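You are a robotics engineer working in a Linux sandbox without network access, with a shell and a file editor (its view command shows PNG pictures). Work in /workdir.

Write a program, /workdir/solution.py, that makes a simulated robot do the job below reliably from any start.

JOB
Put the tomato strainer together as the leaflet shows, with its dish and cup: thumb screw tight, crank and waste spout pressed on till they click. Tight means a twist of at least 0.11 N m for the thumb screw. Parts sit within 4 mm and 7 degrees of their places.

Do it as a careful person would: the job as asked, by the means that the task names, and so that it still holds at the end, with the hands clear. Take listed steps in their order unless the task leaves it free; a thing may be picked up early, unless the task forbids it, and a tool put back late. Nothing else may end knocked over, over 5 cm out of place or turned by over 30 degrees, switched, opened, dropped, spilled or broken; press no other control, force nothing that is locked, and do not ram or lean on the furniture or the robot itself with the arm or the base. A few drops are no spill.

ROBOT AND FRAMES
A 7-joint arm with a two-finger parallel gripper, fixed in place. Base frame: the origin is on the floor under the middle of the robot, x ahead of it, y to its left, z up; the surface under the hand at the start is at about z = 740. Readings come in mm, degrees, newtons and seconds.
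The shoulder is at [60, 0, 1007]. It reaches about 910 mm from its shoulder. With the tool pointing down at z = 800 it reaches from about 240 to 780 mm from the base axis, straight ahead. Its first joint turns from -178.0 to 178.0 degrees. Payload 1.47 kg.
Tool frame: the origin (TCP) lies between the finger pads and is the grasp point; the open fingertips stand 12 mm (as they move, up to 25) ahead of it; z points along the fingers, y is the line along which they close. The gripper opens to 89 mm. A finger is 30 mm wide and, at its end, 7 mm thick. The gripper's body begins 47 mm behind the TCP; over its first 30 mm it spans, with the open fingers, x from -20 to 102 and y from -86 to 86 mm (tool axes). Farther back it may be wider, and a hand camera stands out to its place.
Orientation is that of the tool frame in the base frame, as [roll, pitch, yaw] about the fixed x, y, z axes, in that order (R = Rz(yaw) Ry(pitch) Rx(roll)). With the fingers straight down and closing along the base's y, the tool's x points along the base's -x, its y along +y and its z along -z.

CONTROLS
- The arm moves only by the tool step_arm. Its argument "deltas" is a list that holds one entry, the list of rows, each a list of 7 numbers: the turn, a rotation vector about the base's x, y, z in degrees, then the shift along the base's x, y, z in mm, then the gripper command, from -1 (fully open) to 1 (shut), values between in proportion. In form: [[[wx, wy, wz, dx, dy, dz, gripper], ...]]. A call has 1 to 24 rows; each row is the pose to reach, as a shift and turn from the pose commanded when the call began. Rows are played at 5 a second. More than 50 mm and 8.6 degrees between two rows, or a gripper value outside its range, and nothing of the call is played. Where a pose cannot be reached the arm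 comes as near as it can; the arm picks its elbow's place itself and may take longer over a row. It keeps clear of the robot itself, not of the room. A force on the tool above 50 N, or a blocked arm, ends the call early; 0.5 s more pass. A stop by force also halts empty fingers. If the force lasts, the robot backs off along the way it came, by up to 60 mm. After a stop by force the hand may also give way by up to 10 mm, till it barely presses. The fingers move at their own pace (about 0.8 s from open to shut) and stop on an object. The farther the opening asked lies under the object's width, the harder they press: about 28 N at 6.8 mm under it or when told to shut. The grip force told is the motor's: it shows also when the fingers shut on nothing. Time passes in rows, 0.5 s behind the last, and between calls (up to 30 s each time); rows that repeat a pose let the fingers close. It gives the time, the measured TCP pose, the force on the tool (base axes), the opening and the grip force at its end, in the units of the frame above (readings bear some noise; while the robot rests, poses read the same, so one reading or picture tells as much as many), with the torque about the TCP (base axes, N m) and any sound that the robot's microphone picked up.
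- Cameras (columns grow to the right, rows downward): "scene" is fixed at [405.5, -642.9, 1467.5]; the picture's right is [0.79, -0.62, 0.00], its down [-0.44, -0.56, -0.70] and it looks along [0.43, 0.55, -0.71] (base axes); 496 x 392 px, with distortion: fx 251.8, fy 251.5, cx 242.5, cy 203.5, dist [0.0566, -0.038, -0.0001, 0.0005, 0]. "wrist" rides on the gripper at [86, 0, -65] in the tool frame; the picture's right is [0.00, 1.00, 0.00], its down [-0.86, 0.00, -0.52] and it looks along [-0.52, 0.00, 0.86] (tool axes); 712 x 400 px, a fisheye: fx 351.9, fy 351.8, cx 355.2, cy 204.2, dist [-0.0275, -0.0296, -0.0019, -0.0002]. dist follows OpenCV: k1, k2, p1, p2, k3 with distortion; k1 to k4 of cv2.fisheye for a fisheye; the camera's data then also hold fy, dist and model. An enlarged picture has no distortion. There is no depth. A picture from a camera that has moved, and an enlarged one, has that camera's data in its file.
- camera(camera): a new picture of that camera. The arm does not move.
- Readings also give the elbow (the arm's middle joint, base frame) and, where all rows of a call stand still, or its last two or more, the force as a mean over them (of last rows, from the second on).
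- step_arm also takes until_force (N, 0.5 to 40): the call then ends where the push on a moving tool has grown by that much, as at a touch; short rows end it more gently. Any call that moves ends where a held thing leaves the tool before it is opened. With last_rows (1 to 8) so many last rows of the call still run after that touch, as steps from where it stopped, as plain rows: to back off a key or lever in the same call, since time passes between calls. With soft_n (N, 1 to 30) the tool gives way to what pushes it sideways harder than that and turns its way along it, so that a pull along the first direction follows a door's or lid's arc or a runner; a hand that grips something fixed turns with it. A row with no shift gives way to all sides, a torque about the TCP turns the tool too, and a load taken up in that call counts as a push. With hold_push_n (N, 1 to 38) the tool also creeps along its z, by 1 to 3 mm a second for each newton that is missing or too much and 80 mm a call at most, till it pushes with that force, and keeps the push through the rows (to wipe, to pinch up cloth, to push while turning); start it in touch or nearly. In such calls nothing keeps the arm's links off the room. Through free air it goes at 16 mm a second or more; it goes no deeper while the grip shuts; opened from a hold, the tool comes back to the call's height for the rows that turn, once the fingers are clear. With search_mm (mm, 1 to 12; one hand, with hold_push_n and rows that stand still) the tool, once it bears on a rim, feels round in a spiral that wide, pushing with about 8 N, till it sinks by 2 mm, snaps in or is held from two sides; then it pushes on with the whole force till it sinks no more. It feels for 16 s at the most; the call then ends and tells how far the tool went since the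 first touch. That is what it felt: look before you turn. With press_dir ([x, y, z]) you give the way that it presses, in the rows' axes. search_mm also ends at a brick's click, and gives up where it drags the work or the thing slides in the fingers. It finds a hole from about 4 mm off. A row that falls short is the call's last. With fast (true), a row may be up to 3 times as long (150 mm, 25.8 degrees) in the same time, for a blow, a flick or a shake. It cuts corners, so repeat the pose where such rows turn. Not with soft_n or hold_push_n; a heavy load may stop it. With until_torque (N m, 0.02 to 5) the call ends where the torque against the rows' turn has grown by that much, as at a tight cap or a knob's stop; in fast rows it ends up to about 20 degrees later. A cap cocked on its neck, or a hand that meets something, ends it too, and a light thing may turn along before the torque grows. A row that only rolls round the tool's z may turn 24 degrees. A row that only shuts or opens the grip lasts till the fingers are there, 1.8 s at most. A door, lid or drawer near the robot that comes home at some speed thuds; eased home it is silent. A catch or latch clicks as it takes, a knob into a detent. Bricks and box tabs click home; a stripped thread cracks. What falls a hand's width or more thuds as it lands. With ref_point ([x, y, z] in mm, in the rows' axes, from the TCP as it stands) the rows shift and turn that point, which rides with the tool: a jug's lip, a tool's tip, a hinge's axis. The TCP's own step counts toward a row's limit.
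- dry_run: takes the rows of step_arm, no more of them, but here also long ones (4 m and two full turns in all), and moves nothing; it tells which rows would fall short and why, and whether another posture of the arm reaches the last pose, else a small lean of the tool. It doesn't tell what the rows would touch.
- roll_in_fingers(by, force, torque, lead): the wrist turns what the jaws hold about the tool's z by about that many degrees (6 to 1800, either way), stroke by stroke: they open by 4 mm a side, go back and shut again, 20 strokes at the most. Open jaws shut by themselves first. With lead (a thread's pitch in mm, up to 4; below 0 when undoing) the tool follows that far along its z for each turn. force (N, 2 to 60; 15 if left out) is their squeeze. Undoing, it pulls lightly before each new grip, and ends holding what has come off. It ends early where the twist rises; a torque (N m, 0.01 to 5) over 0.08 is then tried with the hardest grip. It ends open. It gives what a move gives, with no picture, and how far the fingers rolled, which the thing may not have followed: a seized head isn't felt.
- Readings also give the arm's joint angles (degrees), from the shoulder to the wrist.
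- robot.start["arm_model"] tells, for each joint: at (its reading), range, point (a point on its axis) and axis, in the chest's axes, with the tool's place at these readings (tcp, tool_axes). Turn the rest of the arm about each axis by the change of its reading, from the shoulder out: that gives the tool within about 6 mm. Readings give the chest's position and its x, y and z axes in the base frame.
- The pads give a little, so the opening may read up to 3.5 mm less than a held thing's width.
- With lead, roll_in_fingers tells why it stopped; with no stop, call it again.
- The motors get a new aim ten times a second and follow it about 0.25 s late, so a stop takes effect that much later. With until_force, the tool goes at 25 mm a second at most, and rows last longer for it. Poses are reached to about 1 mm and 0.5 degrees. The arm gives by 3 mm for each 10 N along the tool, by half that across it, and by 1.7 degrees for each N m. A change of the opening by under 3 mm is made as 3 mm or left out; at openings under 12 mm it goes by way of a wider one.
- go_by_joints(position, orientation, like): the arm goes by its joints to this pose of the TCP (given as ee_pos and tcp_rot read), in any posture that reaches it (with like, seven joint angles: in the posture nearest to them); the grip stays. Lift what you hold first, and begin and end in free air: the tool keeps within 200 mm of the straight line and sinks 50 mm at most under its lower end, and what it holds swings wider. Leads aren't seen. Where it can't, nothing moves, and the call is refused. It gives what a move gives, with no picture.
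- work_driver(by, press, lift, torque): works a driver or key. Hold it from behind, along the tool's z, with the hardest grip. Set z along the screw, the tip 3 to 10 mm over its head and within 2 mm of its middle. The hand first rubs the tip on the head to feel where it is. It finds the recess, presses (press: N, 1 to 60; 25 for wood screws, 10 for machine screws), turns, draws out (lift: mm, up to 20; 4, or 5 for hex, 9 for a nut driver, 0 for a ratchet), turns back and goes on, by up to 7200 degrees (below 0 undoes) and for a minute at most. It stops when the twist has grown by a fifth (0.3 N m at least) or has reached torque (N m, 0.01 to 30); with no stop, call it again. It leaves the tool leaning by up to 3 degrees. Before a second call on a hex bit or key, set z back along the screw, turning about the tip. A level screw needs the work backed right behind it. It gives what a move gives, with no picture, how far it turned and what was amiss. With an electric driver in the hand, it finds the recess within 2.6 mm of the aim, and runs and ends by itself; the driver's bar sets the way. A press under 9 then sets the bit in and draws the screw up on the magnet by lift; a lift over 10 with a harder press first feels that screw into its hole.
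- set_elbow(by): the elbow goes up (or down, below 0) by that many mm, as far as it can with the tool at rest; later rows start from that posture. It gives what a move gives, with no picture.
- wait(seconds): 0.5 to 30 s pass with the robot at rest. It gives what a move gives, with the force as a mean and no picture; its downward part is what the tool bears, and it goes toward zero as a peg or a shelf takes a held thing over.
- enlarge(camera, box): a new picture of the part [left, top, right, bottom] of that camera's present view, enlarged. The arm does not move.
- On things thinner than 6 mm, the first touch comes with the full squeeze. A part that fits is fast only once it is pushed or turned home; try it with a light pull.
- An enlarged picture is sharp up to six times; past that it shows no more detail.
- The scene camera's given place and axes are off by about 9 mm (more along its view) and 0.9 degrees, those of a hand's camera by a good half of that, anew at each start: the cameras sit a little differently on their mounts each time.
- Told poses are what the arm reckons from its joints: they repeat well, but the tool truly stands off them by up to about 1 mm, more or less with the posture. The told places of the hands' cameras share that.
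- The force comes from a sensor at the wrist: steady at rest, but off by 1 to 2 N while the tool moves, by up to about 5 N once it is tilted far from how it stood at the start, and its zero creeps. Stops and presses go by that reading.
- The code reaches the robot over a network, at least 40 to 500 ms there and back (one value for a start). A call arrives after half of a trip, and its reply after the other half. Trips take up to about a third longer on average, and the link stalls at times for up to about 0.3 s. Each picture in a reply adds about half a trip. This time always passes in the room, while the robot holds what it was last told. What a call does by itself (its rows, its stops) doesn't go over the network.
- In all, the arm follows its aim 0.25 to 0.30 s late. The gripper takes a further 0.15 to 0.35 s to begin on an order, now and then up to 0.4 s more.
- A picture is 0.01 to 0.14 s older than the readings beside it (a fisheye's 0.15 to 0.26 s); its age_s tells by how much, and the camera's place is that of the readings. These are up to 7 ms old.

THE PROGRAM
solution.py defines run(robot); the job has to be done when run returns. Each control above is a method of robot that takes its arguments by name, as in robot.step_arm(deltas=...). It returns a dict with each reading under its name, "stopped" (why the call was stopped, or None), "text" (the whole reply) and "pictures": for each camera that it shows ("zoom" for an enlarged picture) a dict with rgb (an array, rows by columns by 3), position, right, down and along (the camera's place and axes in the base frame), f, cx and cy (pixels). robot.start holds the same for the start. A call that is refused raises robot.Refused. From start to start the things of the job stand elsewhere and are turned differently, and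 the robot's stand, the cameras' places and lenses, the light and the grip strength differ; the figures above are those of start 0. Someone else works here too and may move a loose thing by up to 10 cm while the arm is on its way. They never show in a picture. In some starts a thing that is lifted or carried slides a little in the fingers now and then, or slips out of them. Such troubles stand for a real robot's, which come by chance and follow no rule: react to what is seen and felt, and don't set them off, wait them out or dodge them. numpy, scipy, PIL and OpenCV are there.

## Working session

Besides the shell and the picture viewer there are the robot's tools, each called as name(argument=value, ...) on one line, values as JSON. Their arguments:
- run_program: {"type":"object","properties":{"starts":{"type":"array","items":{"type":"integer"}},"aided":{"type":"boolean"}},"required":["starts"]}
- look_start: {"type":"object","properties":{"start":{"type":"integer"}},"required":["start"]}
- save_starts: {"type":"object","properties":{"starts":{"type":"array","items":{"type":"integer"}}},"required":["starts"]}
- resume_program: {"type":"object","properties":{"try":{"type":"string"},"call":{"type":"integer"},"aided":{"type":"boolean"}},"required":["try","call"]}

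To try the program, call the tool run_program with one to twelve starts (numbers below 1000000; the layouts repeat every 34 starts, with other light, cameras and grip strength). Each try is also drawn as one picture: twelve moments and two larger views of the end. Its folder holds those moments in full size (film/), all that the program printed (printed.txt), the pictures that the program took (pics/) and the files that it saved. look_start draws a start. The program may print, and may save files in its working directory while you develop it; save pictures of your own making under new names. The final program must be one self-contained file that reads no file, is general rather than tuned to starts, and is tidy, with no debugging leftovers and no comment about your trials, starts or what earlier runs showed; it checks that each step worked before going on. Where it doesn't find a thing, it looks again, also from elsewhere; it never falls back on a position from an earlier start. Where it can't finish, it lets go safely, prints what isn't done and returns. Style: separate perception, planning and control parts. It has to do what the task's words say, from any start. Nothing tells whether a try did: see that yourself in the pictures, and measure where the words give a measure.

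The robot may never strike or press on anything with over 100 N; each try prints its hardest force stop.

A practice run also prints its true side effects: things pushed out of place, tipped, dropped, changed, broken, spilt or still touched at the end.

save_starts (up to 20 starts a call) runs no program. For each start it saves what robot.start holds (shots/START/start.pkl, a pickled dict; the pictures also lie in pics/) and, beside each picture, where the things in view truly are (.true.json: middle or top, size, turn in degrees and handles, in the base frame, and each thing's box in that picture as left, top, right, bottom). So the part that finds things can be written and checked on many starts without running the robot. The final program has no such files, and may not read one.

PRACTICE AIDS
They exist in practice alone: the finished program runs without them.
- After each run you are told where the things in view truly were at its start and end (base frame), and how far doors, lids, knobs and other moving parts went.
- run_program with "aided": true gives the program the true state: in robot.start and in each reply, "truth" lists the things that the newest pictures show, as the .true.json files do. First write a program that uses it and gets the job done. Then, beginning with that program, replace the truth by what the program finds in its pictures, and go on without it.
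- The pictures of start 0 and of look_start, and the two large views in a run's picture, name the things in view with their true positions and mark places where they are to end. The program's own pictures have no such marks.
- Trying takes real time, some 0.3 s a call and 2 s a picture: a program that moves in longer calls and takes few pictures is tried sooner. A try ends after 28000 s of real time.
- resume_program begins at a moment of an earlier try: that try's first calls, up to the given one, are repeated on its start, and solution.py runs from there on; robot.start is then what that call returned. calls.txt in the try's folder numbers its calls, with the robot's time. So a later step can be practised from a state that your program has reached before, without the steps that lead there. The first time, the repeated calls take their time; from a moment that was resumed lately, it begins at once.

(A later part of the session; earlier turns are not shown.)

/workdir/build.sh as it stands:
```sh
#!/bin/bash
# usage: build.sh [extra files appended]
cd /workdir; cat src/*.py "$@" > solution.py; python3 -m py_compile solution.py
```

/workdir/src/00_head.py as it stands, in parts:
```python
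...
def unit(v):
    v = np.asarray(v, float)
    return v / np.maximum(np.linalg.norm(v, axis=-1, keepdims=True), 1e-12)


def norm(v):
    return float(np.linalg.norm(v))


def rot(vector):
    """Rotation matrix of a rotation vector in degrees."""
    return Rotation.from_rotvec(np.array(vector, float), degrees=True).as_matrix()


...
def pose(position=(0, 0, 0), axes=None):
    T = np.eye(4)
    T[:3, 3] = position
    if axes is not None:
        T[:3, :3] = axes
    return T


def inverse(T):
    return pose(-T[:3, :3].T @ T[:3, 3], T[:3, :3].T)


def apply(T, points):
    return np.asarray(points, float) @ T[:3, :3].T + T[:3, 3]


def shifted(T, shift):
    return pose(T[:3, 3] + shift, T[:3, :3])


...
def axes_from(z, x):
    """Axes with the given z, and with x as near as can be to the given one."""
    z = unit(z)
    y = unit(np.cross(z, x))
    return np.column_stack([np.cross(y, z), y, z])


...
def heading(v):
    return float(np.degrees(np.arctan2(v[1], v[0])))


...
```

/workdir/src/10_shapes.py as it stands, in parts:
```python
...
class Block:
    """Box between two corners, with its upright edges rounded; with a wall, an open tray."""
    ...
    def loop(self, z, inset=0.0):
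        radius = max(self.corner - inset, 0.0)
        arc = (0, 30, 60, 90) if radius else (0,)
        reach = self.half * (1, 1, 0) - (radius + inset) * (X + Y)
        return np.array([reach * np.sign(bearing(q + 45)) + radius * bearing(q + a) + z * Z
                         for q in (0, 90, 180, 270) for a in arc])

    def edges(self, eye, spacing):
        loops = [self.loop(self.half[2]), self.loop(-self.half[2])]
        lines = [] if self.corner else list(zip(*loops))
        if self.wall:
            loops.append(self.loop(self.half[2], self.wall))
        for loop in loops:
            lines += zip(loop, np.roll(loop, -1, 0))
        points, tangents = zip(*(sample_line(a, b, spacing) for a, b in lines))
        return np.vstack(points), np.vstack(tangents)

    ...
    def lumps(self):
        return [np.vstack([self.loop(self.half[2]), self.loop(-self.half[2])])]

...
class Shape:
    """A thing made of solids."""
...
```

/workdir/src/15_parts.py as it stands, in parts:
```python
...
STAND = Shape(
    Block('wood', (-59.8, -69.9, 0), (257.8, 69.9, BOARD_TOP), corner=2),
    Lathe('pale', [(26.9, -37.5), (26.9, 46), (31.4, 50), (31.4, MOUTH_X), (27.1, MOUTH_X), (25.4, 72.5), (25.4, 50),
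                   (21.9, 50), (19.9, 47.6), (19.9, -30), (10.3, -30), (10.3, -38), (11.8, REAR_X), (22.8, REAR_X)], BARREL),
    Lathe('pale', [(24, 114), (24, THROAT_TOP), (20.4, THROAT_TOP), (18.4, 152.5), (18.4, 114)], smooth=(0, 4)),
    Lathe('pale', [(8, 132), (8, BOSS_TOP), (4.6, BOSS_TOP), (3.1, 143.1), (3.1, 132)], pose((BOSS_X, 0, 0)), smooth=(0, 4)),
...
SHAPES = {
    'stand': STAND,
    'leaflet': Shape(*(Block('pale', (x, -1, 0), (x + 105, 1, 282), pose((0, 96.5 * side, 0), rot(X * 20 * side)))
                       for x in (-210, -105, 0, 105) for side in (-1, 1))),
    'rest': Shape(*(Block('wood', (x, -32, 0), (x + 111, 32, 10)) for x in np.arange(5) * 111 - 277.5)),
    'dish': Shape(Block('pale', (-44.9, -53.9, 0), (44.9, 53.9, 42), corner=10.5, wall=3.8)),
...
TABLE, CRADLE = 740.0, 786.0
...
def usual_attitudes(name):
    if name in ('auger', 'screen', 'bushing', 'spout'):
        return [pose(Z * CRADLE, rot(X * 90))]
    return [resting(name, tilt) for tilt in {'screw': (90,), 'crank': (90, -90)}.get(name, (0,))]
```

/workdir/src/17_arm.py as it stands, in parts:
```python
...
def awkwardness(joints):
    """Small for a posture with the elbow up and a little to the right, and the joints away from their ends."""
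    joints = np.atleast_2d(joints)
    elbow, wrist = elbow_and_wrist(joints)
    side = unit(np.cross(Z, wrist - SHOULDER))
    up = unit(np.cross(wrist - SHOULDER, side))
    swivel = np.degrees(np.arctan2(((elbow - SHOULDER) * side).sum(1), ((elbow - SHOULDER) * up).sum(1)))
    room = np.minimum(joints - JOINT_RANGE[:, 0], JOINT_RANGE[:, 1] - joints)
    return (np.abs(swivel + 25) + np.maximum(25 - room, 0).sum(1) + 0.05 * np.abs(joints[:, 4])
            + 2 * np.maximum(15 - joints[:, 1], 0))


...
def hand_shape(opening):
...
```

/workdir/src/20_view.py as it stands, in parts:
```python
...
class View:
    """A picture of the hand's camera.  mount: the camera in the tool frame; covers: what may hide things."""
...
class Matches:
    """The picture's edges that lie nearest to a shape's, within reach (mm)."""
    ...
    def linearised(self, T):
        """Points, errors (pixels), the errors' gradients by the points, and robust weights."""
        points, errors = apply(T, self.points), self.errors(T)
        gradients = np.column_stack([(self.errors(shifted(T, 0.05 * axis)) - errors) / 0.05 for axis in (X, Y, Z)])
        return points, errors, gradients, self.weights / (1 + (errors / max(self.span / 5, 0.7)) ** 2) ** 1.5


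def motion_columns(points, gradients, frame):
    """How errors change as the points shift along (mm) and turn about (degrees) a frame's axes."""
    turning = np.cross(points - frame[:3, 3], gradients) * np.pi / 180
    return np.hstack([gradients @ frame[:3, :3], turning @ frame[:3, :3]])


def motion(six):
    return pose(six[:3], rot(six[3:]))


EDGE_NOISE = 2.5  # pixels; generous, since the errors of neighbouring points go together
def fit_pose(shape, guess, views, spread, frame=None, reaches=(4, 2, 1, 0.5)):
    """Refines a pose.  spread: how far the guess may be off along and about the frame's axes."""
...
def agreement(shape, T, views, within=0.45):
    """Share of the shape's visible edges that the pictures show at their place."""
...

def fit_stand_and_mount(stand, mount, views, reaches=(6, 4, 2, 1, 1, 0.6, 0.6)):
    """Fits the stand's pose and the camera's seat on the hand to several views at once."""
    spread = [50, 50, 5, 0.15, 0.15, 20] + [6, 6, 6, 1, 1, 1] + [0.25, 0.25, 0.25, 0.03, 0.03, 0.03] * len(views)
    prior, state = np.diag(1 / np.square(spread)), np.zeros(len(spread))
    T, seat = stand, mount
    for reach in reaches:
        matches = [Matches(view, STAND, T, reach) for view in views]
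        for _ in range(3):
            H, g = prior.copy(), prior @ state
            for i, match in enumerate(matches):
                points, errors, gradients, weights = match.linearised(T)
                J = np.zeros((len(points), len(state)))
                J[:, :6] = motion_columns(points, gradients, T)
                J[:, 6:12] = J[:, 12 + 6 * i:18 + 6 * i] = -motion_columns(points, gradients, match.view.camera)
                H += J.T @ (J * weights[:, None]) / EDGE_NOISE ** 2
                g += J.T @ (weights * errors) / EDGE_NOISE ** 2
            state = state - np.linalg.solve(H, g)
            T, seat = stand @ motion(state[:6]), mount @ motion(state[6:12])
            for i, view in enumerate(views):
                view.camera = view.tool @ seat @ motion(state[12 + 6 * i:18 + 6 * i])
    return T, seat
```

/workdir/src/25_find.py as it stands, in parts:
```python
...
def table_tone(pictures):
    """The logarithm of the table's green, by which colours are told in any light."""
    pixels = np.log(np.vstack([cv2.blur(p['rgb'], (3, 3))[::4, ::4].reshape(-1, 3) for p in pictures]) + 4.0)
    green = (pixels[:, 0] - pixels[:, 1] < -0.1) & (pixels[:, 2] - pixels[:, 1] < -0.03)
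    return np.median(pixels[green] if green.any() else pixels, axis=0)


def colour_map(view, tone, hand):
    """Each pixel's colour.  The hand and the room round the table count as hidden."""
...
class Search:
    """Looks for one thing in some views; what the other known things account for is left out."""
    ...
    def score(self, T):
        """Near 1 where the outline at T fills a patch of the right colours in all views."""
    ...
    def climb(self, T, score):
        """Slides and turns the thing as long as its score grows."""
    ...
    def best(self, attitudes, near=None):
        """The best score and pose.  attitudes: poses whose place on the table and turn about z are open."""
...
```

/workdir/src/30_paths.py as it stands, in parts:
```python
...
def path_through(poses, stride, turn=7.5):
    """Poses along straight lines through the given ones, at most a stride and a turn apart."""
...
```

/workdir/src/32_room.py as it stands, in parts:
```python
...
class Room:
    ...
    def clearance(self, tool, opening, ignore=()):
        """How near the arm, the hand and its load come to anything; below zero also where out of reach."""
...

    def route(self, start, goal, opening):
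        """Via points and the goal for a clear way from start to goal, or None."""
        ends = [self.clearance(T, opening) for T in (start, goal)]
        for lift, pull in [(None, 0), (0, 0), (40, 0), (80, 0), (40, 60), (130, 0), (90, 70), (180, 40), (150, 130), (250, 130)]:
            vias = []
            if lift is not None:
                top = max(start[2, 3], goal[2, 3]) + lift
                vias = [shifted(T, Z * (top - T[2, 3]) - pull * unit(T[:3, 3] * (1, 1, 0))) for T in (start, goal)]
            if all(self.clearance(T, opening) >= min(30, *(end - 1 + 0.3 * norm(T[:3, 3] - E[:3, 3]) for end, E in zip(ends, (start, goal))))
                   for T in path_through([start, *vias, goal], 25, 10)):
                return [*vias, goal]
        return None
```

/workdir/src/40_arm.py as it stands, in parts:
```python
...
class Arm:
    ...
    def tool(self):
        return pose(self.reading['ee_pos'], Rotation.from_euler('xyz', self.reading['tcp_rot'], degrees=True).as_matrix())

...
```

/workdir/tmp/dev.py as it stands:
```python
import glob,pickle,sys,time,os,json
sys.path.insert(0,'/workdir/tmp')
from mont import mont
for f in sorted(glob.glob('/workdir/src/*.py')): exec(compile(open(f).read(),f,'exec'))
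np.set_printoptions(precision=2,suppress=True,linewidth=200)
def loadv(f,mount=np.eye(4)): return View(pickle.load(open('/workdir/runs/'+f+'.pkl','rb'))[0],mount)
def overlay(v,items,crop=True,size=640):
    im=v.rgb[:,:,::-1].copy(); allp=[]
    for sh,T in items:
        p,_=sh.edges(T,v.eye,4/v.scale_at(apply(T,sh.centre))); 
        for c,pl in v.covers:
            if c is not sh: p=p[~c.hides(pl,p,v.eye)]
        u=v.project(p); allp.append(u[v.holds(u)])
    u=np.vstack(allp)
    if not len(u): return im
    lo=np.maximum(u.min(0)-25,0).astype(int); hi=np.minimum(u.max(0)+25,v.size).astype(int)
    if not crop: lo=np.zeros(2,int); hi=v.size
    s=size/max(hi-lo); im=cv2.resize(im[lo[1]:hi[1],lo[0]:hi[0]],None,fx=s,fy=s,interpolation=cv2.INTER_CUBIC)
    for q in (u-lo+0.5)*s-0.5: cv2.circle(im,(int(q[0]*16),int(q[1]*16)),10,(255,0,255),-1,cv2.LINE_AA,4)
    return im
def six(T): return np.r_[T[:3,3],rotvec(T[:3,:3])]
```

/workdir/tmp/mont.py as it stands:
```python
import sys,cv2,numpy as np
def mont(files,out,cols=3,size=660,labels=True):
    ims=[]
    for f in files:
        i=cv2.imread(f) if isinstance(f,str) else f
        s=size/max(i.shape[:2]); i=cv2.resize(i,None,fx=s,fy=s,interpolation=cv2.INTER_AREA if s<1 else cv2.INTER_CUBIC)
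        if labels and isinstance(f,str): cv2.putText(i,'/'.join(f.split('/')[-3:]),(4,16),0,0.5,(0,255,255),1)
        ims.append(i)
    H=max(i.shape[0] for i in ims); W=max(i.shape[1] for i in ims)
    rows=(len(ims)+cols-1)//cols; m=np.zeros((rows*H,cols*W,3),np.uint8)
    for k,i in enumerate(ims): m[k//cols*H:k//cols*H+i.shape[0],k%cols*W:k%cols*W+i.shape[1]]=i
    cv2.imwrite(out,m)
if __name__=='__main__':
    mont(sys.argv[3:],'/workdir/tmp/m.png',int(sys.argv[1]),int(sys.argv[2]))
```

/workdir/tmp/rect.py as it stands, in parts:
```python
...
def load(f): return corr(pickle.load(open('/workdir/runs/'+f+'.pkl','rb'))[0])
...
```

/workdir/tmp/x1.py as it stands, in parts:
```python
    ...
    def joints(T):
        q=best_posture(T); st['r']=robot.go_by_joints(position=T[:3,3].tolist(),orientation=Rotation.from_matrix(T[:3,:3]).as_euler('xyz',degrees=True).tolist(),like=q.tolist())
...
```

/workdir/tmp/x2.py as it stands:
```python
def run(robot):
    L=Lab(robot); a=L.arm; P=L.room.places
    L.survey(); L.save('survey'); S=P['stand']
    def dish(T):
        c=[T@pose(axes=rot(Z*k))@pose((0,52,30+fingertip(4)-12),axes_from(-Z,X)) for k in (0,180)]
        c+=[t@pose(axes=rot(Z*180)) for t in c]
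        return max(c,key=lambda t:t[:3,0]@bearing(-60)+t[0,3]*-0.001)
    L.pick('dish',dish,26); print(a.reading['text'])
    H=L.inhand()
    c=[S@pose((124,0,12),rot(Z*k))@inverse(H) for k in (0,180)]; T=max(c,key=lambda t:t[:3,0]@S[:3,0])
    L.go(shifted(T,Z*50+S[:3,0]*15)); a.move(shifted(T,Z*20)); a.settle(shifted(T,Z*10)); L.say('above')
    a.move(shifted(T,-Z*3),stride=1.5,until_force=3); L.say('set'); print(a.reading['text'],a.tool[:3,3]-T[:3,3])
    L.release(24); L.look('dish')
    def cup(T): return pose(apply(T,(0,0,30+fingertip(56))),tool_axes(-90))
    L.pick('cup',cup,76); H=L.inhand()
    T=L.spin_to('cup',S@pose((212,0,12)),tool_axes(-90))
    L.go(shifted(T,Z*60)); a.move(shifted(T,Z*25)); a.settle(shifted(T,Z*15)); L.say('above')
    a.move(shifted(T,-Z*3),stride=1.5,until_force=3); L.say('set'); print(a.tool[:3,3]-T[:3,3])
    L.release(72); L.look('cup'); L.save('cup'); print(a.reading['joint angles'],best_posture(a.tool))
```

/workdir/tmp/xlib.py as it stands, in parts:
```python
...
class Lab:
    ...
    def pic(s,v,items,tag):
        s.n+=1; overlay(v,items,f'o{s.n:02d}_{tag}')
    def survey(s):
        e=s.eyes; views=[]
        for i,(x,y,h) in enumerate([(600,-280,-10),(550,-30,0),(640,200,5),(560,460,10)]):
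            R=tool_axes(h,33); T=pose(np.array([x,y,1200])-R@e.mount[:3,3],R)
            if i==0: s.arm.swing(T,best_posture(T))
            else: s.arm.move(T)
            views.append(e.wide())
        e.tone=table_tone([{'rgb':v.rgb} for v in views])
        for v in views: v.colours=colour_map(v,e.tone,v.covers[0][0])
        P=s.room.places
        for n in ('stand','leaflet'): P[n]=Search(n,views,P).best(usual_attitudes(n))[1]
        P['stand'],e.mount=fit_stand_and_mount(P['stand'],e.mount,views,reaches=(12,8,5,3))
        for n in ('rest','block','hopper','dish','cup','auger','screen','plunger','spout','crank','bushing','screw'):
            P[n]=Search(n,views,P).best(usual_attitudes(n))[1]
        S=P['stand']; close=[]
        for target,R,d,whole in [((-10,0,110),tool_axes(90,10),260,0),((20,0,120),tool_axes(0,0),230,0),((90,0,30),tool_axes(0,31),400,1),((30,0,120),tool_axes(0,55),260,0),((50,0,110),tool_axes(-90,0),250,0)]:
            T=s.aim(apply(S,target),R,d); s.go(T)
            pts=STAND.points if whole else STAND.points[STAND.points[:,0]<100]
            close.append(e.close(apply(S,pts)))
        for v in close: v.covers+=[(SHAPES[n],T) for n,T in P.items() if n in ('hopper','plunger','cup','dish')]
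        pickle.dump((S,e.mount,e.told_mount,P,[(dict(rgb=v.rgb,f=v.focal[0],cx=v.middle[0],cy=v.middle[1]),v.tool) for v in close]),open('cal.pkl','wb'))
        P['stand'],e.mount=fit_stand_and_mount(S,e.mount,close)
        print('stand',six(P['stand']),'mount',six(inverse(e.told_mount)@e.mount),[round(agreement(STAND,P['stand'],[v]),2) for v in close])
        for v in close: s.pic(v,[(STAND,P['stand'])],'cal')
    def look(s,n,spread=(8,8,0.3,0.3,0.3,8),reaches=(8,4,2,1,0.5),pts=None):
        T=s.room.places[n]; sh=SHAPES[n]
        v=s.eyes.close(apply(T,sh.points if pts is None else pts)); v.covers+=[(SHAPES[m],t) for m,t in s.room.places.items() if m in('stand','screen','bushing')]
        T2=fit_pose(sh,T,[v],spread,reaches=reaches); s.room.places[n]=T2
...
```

run_program(starts=[0,2,3,7], aided=true)

```text
start 0: the program ran to its end; ended at 51 s after 27 calls; force stops 0; side effects: none; picture: runs/011_start0/film.png
truly, at the start (base frame, mm): pulp dish middle [632.0, -317.0, 761.0], turned -166.0 degrees; skins cup middle [684.0, -179.0, 766.0], turned 142.0 degrees; strainer auger middle [466.0, 24.0, 787.0], turned -84.0 degrees; strainer screen middle [488.0, -188.0, 786.0], turned -84.0 degrees; shaft bushing middle [451.0, 181.0, 786.0], turned -84.0 degrees; strainer hopper middle [690.0, 402.0, 784.0], turned 4.0 degrees; strainer plunger middle [647.0, 278.0, 804.0], turned 173.0 degrees; thumb screw middle [529.0, 583.0, 752.0], turned -28.0 degrees; strainer crank middle [482.0, 343.0, 751.0], turned -173.0 degrees; waste spout middle [500.0, -313.0, 786.0], turned -111.0 degrees; drying rest middle [476.0, -72.0, 763.0], turned -84.0 degrees
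truly, at the end (base frame, mm): pulp dish middle [632.0, -317.0, 761.0], turned -166.0 degrees; skins cup middle [684.0, -179.0, 766.0], turned 142.0 degrees; strainer auger middle [466.0, 24.0, 787.0], turned -84.0 degrees; strainer screen middle [488.0, -188.0, 786.0], turned -84.0 degrees; shaft bushing middle [451.0, 181.0, 786.0], turned -84.0 degrees; strainer hopper middle [690.0, 402.0, 784.0], turned 4.0 degrees; strainer plunger middle [647.0, 278.0, 804.0], turned 173.0 degrees; thumb screw middle [529.0, 583.0, 752.0], turned -28.0 degrees; strainer crank middle [482.0, 343.0, 751.0], turned -173.0 degrees; waste spout middle [500.0, -313.0, 786.0], turned -111.0 degrees; drying rest middle [476.0, -72.0, 763.0], turned -84.0 degrees
stand [671.2  172.32 740.62  -0.12   0.12 -89.99] mount [-2.89  3.26 -1.84 -0.44  0.74 -0.26] [np.float32(0.27), np.float32(0.82), np.float32(0.9), np.float32(0.81), np.float32(0.43)]

start 2: the program ran to its end; ended at 50 s after 27 calls; force stops 0; side effects: none; picture: runs/011_start2/film.png
truly, at the start (base frame, mm): pulp dish middle [599.0, -318.0, 761.0], turned 87.0 degrees; skins cup middle [457.0, -328.0, 766.0], turned -38.0 degrees; strainer auger middle [475.0, 138.0, 787.0], turned -92.0 degrees; strainer screen middle [466.0, -75.0, 786.0], turned -92.0 degrees; shaft bushing middle [481.0, 296.0, 786.0], turned -92.0 degrees; strainer hopper middle [739.0, 200.0, 784.0], turned 38.0 degrees; strainer plunger middle [754.0, 434.0, 804.0], turned -58.0 degrees; thumb screw middle [687.0, 327.0, 752.0], turned -67.0 degrees; strainer crank middle [555.0, 432.0, 751.0], turned 179.0 degrees; waste spout middle [461.0, -200.0, 786.0], turned -119.0 degrees; drying rest middle [471.0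, 42.0, 763.0], turned -92.0 degrees
truly, at the end (base frame, mm): pulp dish middle [599.0, -318.0, 761.0], turned 87.0 degrees; skins cup middle [457.0, -328.0, 766.0], turned -38.0 degrees; strainer auger middle [475.0, 138.0, 787.0], turned -92.0 degrees; strainer screen middle [466.0, -75.0, 786.0], turned -92.0 degrees; shaft bushing middle [481.0, 296.0, 786.0], turned -92.0 degrees; strainer hopper middle [739.0, 200.0, 784.0], turned 38.0 degrees; strainer plunger middle [754.0, 434.0, 804.0], turned -58.0 degrees; thumb screw middle [687.0, 327.0, 752.0], turned -67.0 degrees; strainer crank middle [555.0, 432.0, 751.0], turned 179.0 degrees; waste spout middle [461.0, -200.0, 786.0], turned -119.0 degrees; drying rest middle [471.0, 42.0, 763.0], turned -92.0 degrees
stand [618.34 223.42 743.08   0.21   0.26 -90.15] mount [ 2.15 -0.75  3.3  -0.12 -0.59 -0.15] [np.float32(0.4), np.float32(0.88), np.float32(0.91), np.float32(0.6), np.float32(0.2)]

start 3: the program ran to its end; ended at 47 s after 27 calls; force stops 0; side effects: none; picture: runs/011_start3/film.png
truly, at the start (base frame, mm): pulp dish middle [537.0, -316.0, 761.0], turned -171.0 degrees; skins cup middle [656.0, 27.0, 766.0], turned -140.0 degrees; strainer auger middle [362.0, 73.0, 787.0], turned -91.0 degrees; strainer screen middle [359.0, -140.0, 786.0], turned -91.0 degrees; shaft bushing middle [364.0, 231.0, 786.0], turned -91.0 degrees; strainer hopper middle [715.0, 408.0, 784.0], turned -155.0 degrees; strainer plunger middle [574.0, 368.0, 804.0], turned -11.0 degrees; thumb screw middle [534.0, 543.0, 752.0], turned -147.0 degrees; strainer crank middle [478.0, 346.0, 751.0], turned -165.0 degrees; waste spout middle [357.0, -265.0, 786.0], turned -117.0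 degrees
truly, at the end (base frame, mm): pulp dish middle [537.0, -316.0, 761.0], turned -171.0 degrees; skins cup middle [656.0, 27.0, 766.0], turned -140.0 degrees; strainer auger middle [362.0, 73.0, 787.0], turned -91.0 degrees; strainer screen middle [359.0, -140.0, 786.0], turned -91.0 degrees; shaft bushing middle [364.0, 231.0, 786.0], turned -91.0 degrees; strainer hopper middle [715.0, 408.0, 784.0], turned -155.0 degrees; strainer plunger middle [574.0, 368.0, 804.0], turned -11.0 degrees; thumb screw middle [534.0, 543.0, 752.0], turned -147.0 degrees; strainer crank middle [478.0, 346.0, 751.0], turned -165.0 degrees; waste spout middle [357.0, -265.0, 786.0], turned -117.0 degrees; drying rest middle [360.0, -23.0, 763.0], turned -91.0 degrees; tomato strainer leaflet middle [862.0, -71.0, 873.0], turned -83.0 degrees
stand [524.08 214.85 739.16  -0.25   0.06 -90.21] mount [-1.11 -2.65 -7.21 -0.07  0.5  -0.18] [np.float32(0.29), np.float32(0.82), np.float32(0.93), np.float32(0.56), np.float32(0.13)]

start 7: the program ran to its end; ended at 54 s after 27 calls; force stops 0; side effects: none; picture: runs/011_start7/film.png
truly, at the start (base frame, mm): pulp dish middle [647.0, -261.0, 761.0], turned -136.0 degrees; skins cup middle [527.0, -444.0, 766.0], turned 66.0 degrees; strainer auger middle [480.0, -1.0, 787.0], turned -89.0 degrees; strainer screen middle [483.0, -214.0, 786.0], turned -89.0 degrees; shaft bushing middle [478.0, 157.0, 786.0], turned -90.0 degrees; strainer hopper middle [764.0, 126.0, 784.0], turned 18.0 degrees; strainer plunger middle [666.0, 270.0, 804.0], turned -69.0 degrees; thumb screw middle [646.0, 412.0, 752.0], turned -148.0 degrees; strainer crank middle [489.0, 292.0, 751.0], turned 161.0 degrees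; waste spout middle [484.0, -339.0, 786.0], turned -116.0 degrees; peg block middle [500.0, 422.0, 752.0], turned -90.0 degrees; drying rest middle [481.0, -97.0, 763.0], turned -89.0 degrees
truly, at the end (base frame, mm): pulp dish middle [647.0, -261.0, 761.0], turned -136.0 degrees; skins cup middle [527.0, -444.0, 766.0], turned 66.0 degrees; strainer auger middle [480.0, -1.0, 787.0], turned -89.0 degrees; strainer screen middle [483.0, -214.0, 786.0], turned -89.0 degrees; shaft bushing middle [478.0, 157.0, 786.0], turned -90.0 degrees; strainer hopper middle [764.0, 126.0, 784.0], turned 18.0 degrees; strainer plunger middle [666.0, 270.0, 804.0], turned -69.0 degrees; thumb screw middle [646.0, 412.0, 752.0], turned -148.0 degrees; strainer crank middle [489.0, 292.0, 751.0], turned 161.0 degrees; waste spout middle [484.0, -339.0, 786.0], turned -116.0 degrees; drying rest middle [481.0, -97.0, 763.0], turned -89.0 degrees
stand [670.64 119.71 740.04  -0.02  -0.04 -90.18] mount [ 0.12  4.14 -9.1  -0.1   0.11  0.23] [np.float32(0.32), np.float32(0.89), np.float32(0.9), np.float32(0.82), np.float32(0.91)]
```

```bash
cd /workdir; python3 - <<'E'
p='/workdir/src/20_view.py'; s=open(p).read()
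old=s[s.index("def fit_stand_and_mount"):]
new='''def fit_stand_and_mount(seen, mount, views):
    """Fits the stand's pose and the camera's seat on the hand to views, given where each view shows the stand."""
    spread = [50, 50, 5, 0.15, 0.15, 20] + [6, 6, 6, 1, 1, 1] + [0.3, 0.3, 0.3, 0.04, 0.04, 0.04] * len(views)
    prior, state = np.diag(1 / np.square(spread)), np.zeros(len(spread))
    T = stand = pose((*seen[0][:2, 3], TABLE), rot(Z * heading(seen[0][:3, 0])))
    for first in (True, False, False):
        matches = [Matches(view, STAND, place if first else T, 0.8) for view, place in zip(views, seen)]
        for _ in range(3):
            H, g = prior.copy(), prior @ state
            for i, match in enumerate(matches):
                points, errors, gradients, weights = match.linearised(T)
                weights = match.weights if first else weights
                J = np.zeros((len(points), len(state)))
                J[:, :6] = motion_columns(points, gradients, T)
                J[:, 6:12] = J[:, 12 + 6 * i:18 + 6 * i] = -motion_columns(points, gradients, match.view.camera)
                H += J.T @ (J * weights[:, None]) / EDGE_NOISE ** 2
                g += J.T @ (weights * errors) / EDGE_NOISE ** 2
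            state = state - np.linalg.solve(H, g)
            T, seat = stand @ motion(state[:6]), mount @ motion(state[6:12])
            for i, view in enumerate(views):
                view.camera = view.tool @ seat @ motion(state[12 + 6 * i:18 + 6 * i])
    return T, seat


'''
s=s.replace(old,new); open(p,'w').write(s)
E
cat > tmp/a.py <<'E'
from dev import *
for st in (0,2,3,7):
    S,m,told,P,cl=pickle.load(open(f'/workdir/runs/011_start{st}/cal.pkl','rb'))
    tone=table_tone([p for p,_ in cl]); t0=time.time()
    views=[View(p,t,told,[(hand_shape(88),t)]) for p,t in cl]; seen=[]
    for v in views:
        v.colours=colour_map(v,tone,v.covers[0][0])
        se=Search('stand',[v],{}); sc,T=se.climb(S,se.score(S))
        T2=fit_pose(STAND,T,[v],(6,6,6,1,1,2),reaches=(6,4,2,1)); seen.append(T2)
        print('  %.2f %.2f'%(sc,agreement(STAND,T2,[v])),six(T)[[0,1,5]],six(T2))
    T,seat=fit_stand_and_mount(seen,told,views)
    print(st,six(T),six(inverse(told)@seat),[round(float(agreement(STAND,T,[v])),2) for v in views],time.time()-t0)
    for v in views: print('     ',six(inverse(v.tool@seat)@v.camera), apply(v.tool@seat@inverse(v.camera),apply(T,(20,0,120)))-apply(T,(20,0,120)))
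E
cd tmp; python3 a.py; grep -o "ee_pos[^|]*| tcp_rot[^|]*\|joint angles[^|]*" ../runs/011_start2/log.txt | paste - - | uniq | awk 'NR%2'
```

```text
  0.89 0.86 [666.72 177.73 -89.66] [666.24 177.53 737.18  -0.1    0.79 -90.45]
  0.86 0.82 [675.98 172.39 -90.73] [675.81 173.39 736.1    0.64   0.12 -90.57]
  0.95 0.90 [677.56 175.06 -90.19] [677.78 174.71 740.7    0.77   0.39 -90.24]
  0.93 0.80 [679.02 172.34 -91.81] [677.49 173.73 742.7    0.98   0.14 -90.03]
  0.77 0.93 [672.2  163.5  -88.85] [673.06 164.38 735.88   0.07  -0.58 -90.58]
0 [669.59 170.47 740.36   0.01   0.06 -90.01] [-0.6   5.3  -1.09 -0.36  0.66 -0.24] [0.86, 0.83, 0.9, 0.81, 0.93] 1.766085147857666
      [ 0.06  0.01  0.11 -0.01 -0.    0.01] [-0.05  0.09  0.08]
      [ 0.07  0.04 -0.1   0.    0.   -0.  ] [-0.03  0.08 -0.11]
      [ 0.06  0.04  0.03  0.01  0.01 -0.  ] [-0.03  0.12  0.03]
      [-0.2  -0.02 -0.1  -0.01 -0.02  0.  ] [ 0.06 -0.28 -0.07]
      [ 0.02 -0.06  0.06  0.    0.01 -0.  ] [0.04 0.04 0.09]
  0.91 0.80 [619.06 220.24 -90.34] [619.57 221.02 746.81   0.79  -0.13 -89.99]
  0.87 0.79 [617.98 222.9  -89.81] [620.54 223.24 746.47  -0.05  -0.25 -89.89]
  0.95 0.92 [619.06 221.13 -90.34] [618.51 220.76 745.54  -0.19  -0.22 -90.33]
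  0.96 0.83 [619.6  221.12 -90.61] [618.69 220.49 744.61   0.12  -0.48 -90.64]
  0.87 0.95 [622.64 224.63 -91.69] [621.8  221.45 746.6   -0.21   0.51 -89.9 ]
2 [620.62 221.16 743.04   0.25   0.2  -90.1 ] [ 4.4  -2.51  3.   -0.1  -0.57 -0.13] [0.79, 0.8, 0.9, 0.78, 0.95] 1.426079273223877
      [ 0.25  0.24  0.23 -0.03  0.02  0.01] [-0.32  0.42  0.09]
      [ 0.75  0.06 -0.03 -0.    0.05  0.02] [ 0.05  0.97 -0.05]
      [-0.28 -0.15  0.1   0.05 -0.02 -0.04] [-0.35 -0.42  0.02]
      [-0.97  0.02 -0.22 -0.02 -0.07 -0.01] [ 0.21 -1.31 -0.16]
      [ 0.25 -0.18 -0.07  0.01  0.02  0.01] [0.36 0.22 0.06]
  0.89 0.89 [522.48 218.7  -89.67] [522.14 218.63 733.16  -0.17   0.27 -90.54]
  0.82 0.88 [518.92 215.15 -89.67] [518.62 215.67 733.32   0.02   0.03 -90.56]
  0.90 0.93 [521.78 216.92 -90.21] [522.08 217.23 733.07   0.14   0.33 -90.39]
  0.91 0.86 [523.9  216.04 -89.94] [524.21 216.94 734.75   0.35   0.21 -90.18]
  0.74 0.93 [516.93 220.39 -87.79] [517.63 219.98 733.2   -0.07  -0.22 -90.58]
3 [519.84 218.75 739.09  -0.1    0.02 -90.16] [-4.15  1.34 -5.89 -0.1   0.34 -0.28] [0.89, 0.88, 0.93, 0.87, 0.93] 1.9246509075164795
      [ 0.04 -0.03  0.11 -0.01 -0.   -0.  ] [-0.03  0.05  0.1 ]
      [-0.23 -0.01  0.03  0.01 -0.02 -0.01] [-0.01 -0.33  0.05]
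      [ 0.13  0.07 -0.23  0.02  0.02 -0.01] [-0.04  0.24 -0.23]
      [ 0.11  0.01 -0.05 -0.01  0.    0.02] [ 0.08  0.14 -0.01]
      [-0.06 -0.04  0.12 -0.   -0.   -0.  ] [-0.06 -0.04  0.11]
  0.82 0.82 [669.23 121.45 -89.67] [668.51 120.92 730.02  -0.1    0.21 -90.01]
  0.72 0.70 [671.93 119.65 -91.02] [669.5  120.74 730.06   0.16   0.02 -90.03]
  0.90 0.87 [675.1  121.45 -89.94] [674.84 121.12 730.94   0.07   0.08 -89.93]
  0.93 0.82 [679.03 120.54 -91.02] [678.75 120.58 733.8    0.14  -0.19 -89.84]
  0.75 0.85 [671.16 118.76 -88.87] [671.67 119.54 730.     0.02  -0.34 -90.05]
7 [670.13 119.36 740.34  -0.05  -0.04 -90.13] [ 0.41  4.33 -9.36 -0.12  0.15  0.18] [0.83, 0.7, 0.87, 0.82, 0.86] 1.5192794799804688
      [ 0.02  0.05  0.07 -0.01 -0.    0.  ] [-0.02  0.1   0.04]
      [-0.01 -0.11  0.01  0.01 -0.   -0.  ] [-0.12 -0.03  0.08]
      [-0.01  0.08 -0.12  0.02  0.01 -0.01] [ 0.    0.02 -0.12]
      [ 0.01 -0.   -0.13 -0.01 -0.    0.01] [ 0.11  0.   -0.09]
      [-0.02 -0.01  0.14 -0.    0.    0.  ] [-0.01 -0.08  0.12]
ee_pos: [564.6, -273.4, 1100.7] | tcp_rot: [179.8, -33.0, -10.0] 	joint angles: [-126.0, 22.9, 104.2, 111.4, -19.4, 42.8, -6.5] 
ee_pos: [513.7, -29.6, 1099.5] | tcp_rot: [180.0, -33.3, -0.1] 	joint angles: [-142.7, 35.5, 145.8, 134.1, -29.6, 45.0, 18.0] 
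ee_pos: [605.1, 196.8, 1101.1] | tcp_rot: [-180.0, -32.6, 5.1] 	joint angles: [-126.7, 3.4, 149.9, 110.6, -16.8, 42.1, 27.1] 
ee_pos: [525.7, 453.3, 1100.3] | tcp_rot: [-179.9, -32.8, 9.7] 	joint angles: [-102.6, -16.5, 147.7, 88.2, -13.9, 52.1, 44.5] 
ee_pos: [619.8, 223.5, 1029.8] | tcp_rot: [-180.0, -10.3, 90.3] 	joint angles: [-139.0, -25.5, 148.9, 77.4, 23.3, 79.0, -81.9] 
ee_pos: [625.0, 202.6, 1012.2] | tcp_rot: [-179.9, 0.0, -0.1] 	joint angles: [-127.4, -33.0, 131.7, 74.9, 24.4, 82.4, 6.0] 
ee_pos: [523.9, 131.5, 1072.4] | tcp_rot: [-179.9, -31.2, -0.2] 	joint angles: [-111.9, 27.9, 138.6, 129.2, -42.2, 49.7, 47.4] 
ee_pos: [484.1, 192.1, 979.6] | tcp_rot: [180.0, -54.9, -0.1] 	joint angles: [-123.4, 22.0, 153.6, 149.2, -96.3, 31.7, 108.5] 
ee_pos: [615.0, 159.7, 1020.1] | tcp_rot: [179.8, -0.1, -90.0] 	joint angles: [-126.4, -28.1, 129.3, 81.0, 21.6, 81.1, 92.9] 
```

```bash
cd /workdir; python3 - <<'E'
p='/workdir/src/17_arm.py'; s=open(p).read()
s=s.replace("with the elbow up and a little to the right, and","with the elbow up and").replace("""np.abs(swivel + 25) + np.maximum(25 - room, 0).sum(1) + 0.05 * np.abs(joints[:, 4])
            + 2 * np.maximum(15 - joints[:, 1], 0))""","""np.abs(swivel) + np.maximum(25 - room, 0).sum(1)
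            + 0.3 * np.abs(joints[:, 2]) + 0.05 * np.abs(joints[:, 4]))""")
open(p,'w').write(s)
E
cat > tmp/a.py <<'E'
from dev import *
MOUNT0=pose((86.3,0,-64.6),axes_from((-.5166,0,.8562),Y))
m=MOUNT0@motion(np.array([0.5,3.2,-1.75,-0.37,0.67,-0.21]))
ims=[]
for g in (89,45,22):
    d=pickle.load(open(f'/workdir/runs/008_start0/fing{g}.pkl','rb'))
    v=View(d[0],pose(),m); v.rgb=np.uint8(255*(v.rgb/255.)**0.5)
    ims.append(overlay(v,[(hand_shape(d[3]),pose())],crop=False,size=800)); print(d[3])
mont(ims[:2],'/workdir/tmp/m.png',2,800)
E
cd tmp; python3 a.py
```

```text
88.8
44.8
22.0
```

View /workdir/tmp/m.png

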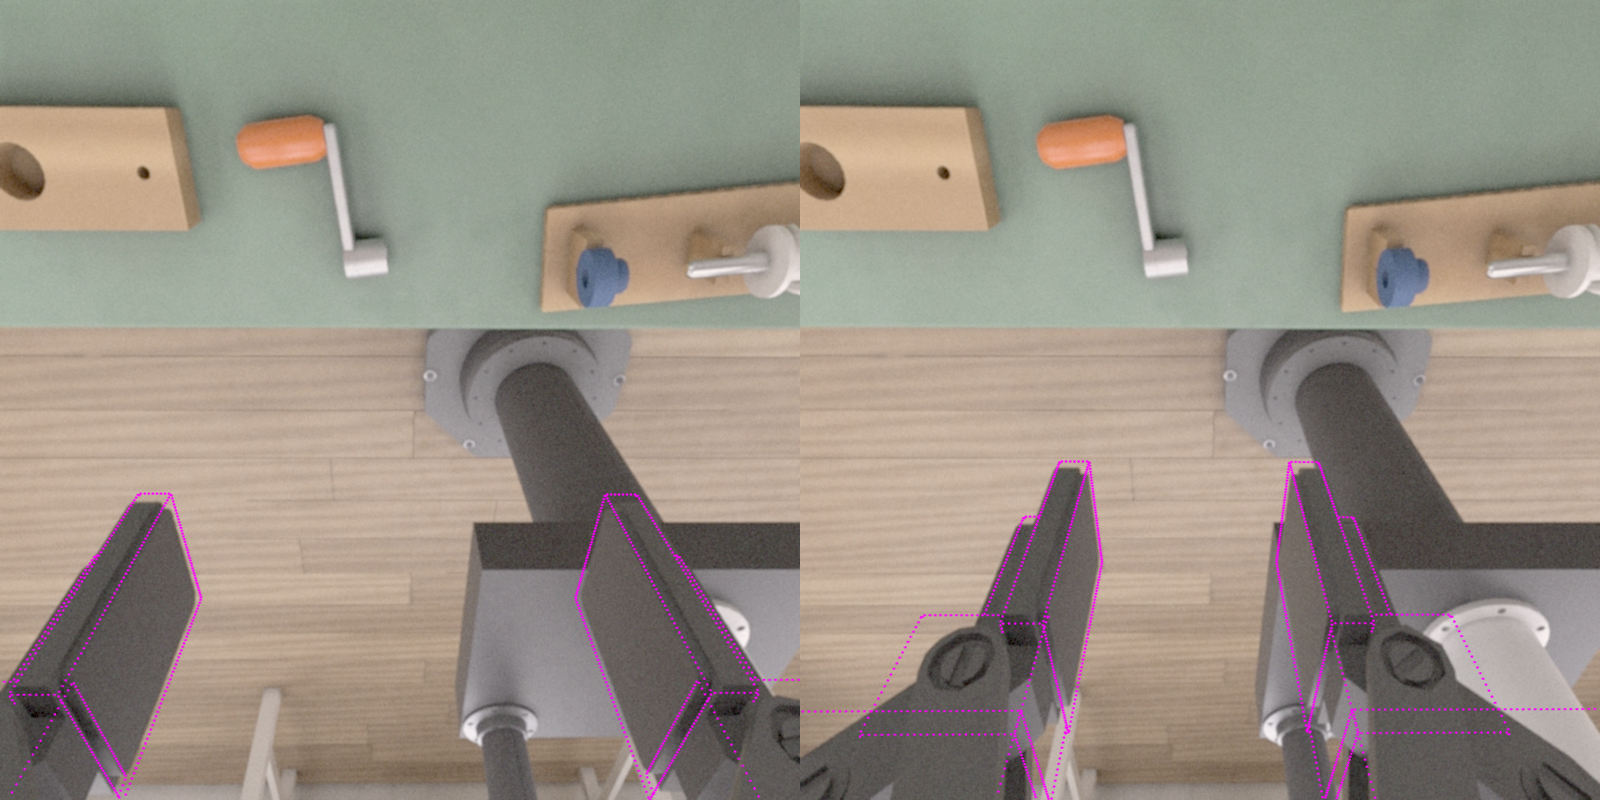

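```bash
cd /workdir; cat > tmp/a.py <<'E'
from dev import *
def fingers(w=16,t=6.3,tip=12.2,g=44.4,c=3):
    return Shape(*(Block('black',(-w,-41,0),(w,0,t),pose(axes=rot(Z*a))@pose((0,g+t,tip),rot(X*90)),corner=c) for a in (0,180)))
ims=[]
for st in (0,2,3,7):
    S,m,told,P,cl=pickle.load(open(f'/workdir/runs/011_start{st}/cal.pkl','rb'))
    tone=table_tone([p for p,_ in cl]); t0=time.time()
    views=[View(p,t,told,[(hand_shape(88),t)]) for p,t in cl]; seen=[]
    for v in views:
        v.colours=colour_map(v,tone,v.covers[0][0])
        se=Search('stand',[v],{}); sc,T=se.climb(S,se.score(S))
        seen.append(fit_pose(STAND,T,[v],(6,6,6,1,1,2),reaches=(6,4,2,1)))
    T,seat=fit_stand_and_mount(seen,told,views)
    d=pickle.load(open(f'/workdir/runs/009_start{st}/survey.pkl','rb'))
    fv=[View(p,pose(),seat) for p,_,_ in d]
    F=fingers()
    for sp in (0.01,):
        H=fit_pose(F,pose(),fv,(3,3,3,sp,sp,sp),reaches=(3,2,1,0.6)); print(st,six(H),agreement(F,H,fv), seat[:3,3])
    v=fv[3]; v.rgb=np.uint8(255*(v.rgb/255.)**0.5); ims.append(overlay(v,[(F,H)],size=1400))
cv2.imwrite('m.png',np.vstack([cv2.resize(i,(1400,500)) for i in ims[:2]]))
E
cd tmp; python3 a.py
```

```text
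0 [ 1.88 -0.26 -1.85  0.   -0.    0.  ] 0.5377834 [ 84.43   0.39 -68.07]
2 [ 1.58 -0.38 -2.73 -0.   -0.    0.  ] 0.6802915 [ 85.09   4.47 -60.49]
3 [ 1.67 -0.17 -1.05  0.   -0.    0.  ] 0.64699274 [ 86.29  -4.42 -70.23]
7 [ 2.17 -0.28 -1.52 -0.   -0.    0.  ] 0.4879574 [ 89.     0.96 -74.45]
```

View /workdir/tmp/m.png

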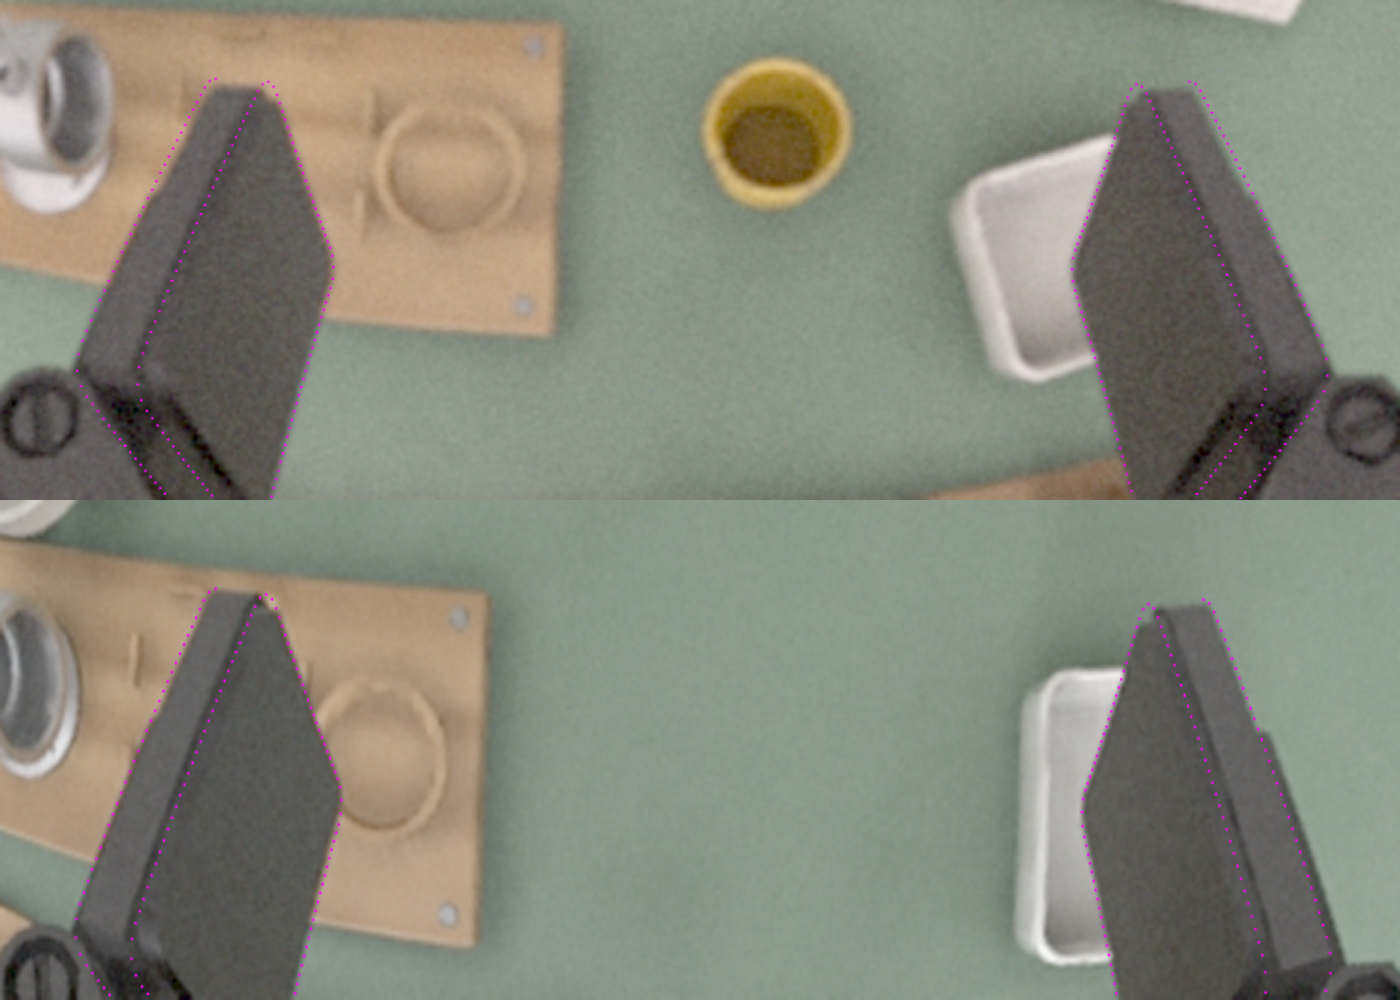

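```bash
cd /workdir; sed -i 's/spread = \[50, 50, 5, 0.15, 0.15, 20\] + \[6, 6, 6, 1, 1, 1\] + \[0.3, 0.3, 0.3, 0.04, 0.04, 0.04\]/spread = [50, 50, 0.6, 0.06, 0.06, 20] + [6, 6, 6, 1, 1, 1] + [0.35, 0.35, 0.35, 0.04, 0.04, 0.04]/' src/20_view.py; cat > tmp/a.py <<'E'
from dev import *
MOUNT0=pose((86.3,0,-64.6),axes_from((-.5166,0,.8562),Y))
m=MOUNT0@motion(np.array([0.5,3.2,-1.75,-0.37,0.67,-0.21]))
vs=[]
for f in ('007_start0/dish_side','006_start0/dish_top'):
    d=pickle.load(open(f'/workdir/runs/{f}.pkl','rb'))
    vs.append(View(d[0],pose(d[1],Rotation.from_euler('xyz',d[2],degrees=True).as_matrix()),m))
T=fit_pose(SHAPES['dish'],pose((632,-317,740),rot(Z*-166)),vs,(3,3,1,.1,.1,3)); print(six(T))
mont([overlay(v,[(SHAPES['dish'],T)],size=780) for v in vs],'m.png',2,780)
E
cd tmp; python3 a.py
```

```text
[ 631.68 -316.66  739.68    0.16    0.05 -166.05]
```

View /workdir/tmp/m.png

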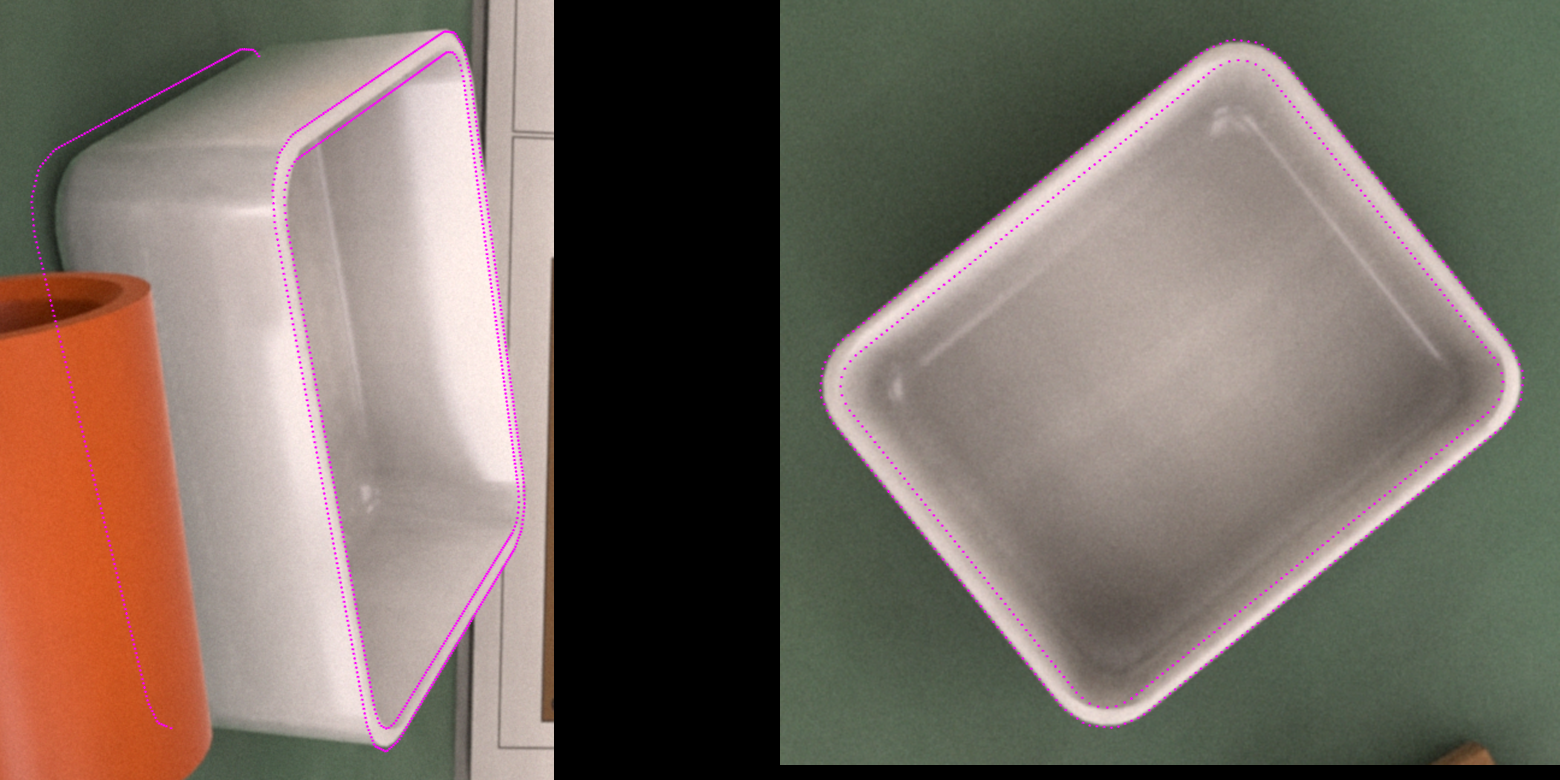

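```bash
cd /workdir; python3 - <<'E'
p='/workdir/src/10_shapes.py'; s=open(p).read()
s=s.replace("""        loops = [self.loop(self.half[2]), self.loop(-self.half[2])]
        lines = [] if self.corner else list(zip(*loops))
        if self.wall:
            loops.append(self.loop(self.half[2], self.wall))
""","""        loops = [self.loop(self.half[2]), self.loop(self.half[2] if self.wall else -self.half[2], self.wall)]
        lines = [] if self.corner else list(zip(*loops))
""").replace("return [np.vstack([self.loop(self.half[2]), self.loop(-self.half[2])])]","return [np.vstack([self.loop(self.half[2]), self.loop(-self.half[2], self.wall)])]")
open(p,'w').write(s)
p='/workdir/src/32_room.py'; s=open(p).read()
old=s[s.index("    def route"):]
new='''    def route(self, start, goal, opening):
        """Via points and the goal for a clear way from start to goal, or None."""
        ends = [(T[:3, 3], self.clearance(T, opening) - 1) for T in (start, goal)]
        ways = [[goal]]
        for lift, pull in [(0, 0), (40, 0), (80, 0), (40, 60), (130, 0), (90, 70), (180, 40), (150, 130), (250, 130)]:
            top = max(start[2, 3], goal[2, 3]) + lift
            ways.append([shifted(T, Z * (top - T[2, 3]) - pull * unit(T[:3, 3] * (1, 1, 0))) for T in (start, goal)] + [goal])
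        for margin, widening in ((28, 0.15), (14, 0.0)):
            for way in ways:
                if all(self.clearance(T, opening) >= min(margin, *(gap + widening * norm(T[:3, 3] - end) if widening or norm(T[:3, 3] - end) < 90 else margin for end, gap in ends))
                       for T in path_through([start, *way], 25, 10)):
                    return way
        return None


'''
s=s.replace(old,new); open(p,'w').write(s)
p='/workdir/tmp/xlib.py'; s=open(p).read()
s=s.replace("""        P['stand'],e.mount=fit_stand_and_mount(P['stand'],e.mount,views,reaches=(12,8,5,3))
        for n in ('rest','block','hopper','dish','cup','auger','screen','plunger','spout','crank','bushing','screw'):
            P[n]=Search(n,views,P).best(usual_attitudes(n))[1]
""","""        for n in ('rest','block','hopper','dish','cup','plunger'): P[n]=Search(n,views,P).best(usual_attitudes(n))[1]
""").replace("""        P['stand'],e.mount=fit_stand_and_mount(S,e.mount,close)
""","""        seen=[]
        for v in close:
            se=Search('stand',[v],{}); seen.append(fit_pose(STAND,se.climb(S,se.score(S))[1],[v],(6,6,6,1,1,2),reaches=(6,4,2,1)))
        P['stand'],e.mount=fit_stand_and_mount(seen,e.mount,close)
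        for v in views: v.camera=v.tool@e.mount
        for n in ('leaflet','rest','block','hopper','dish','cup','auger','screen','plunger','spout','crank','bushing','screw'):
            P[n]=Search(n,views,P).best(usual_attitudes(n))[1]
""").replace("[round(agreement(STAND,P['stand'],[v]),2)","[round(float(agreement(STAND,P['stand'],[v])),2)").replace("        for v in close: s.pic(v,[(STAND,P['stand'])],'cal')\n","")
open(p,'w').write(s)
E
sed -i "s/; print(a.reading\['text'\])//; s/print(a.reading\['text'\],/print(/" tmp/x2.py; ./build.sh tmp/xlib.py tmp/x2.py
```

```text
(no output)
```

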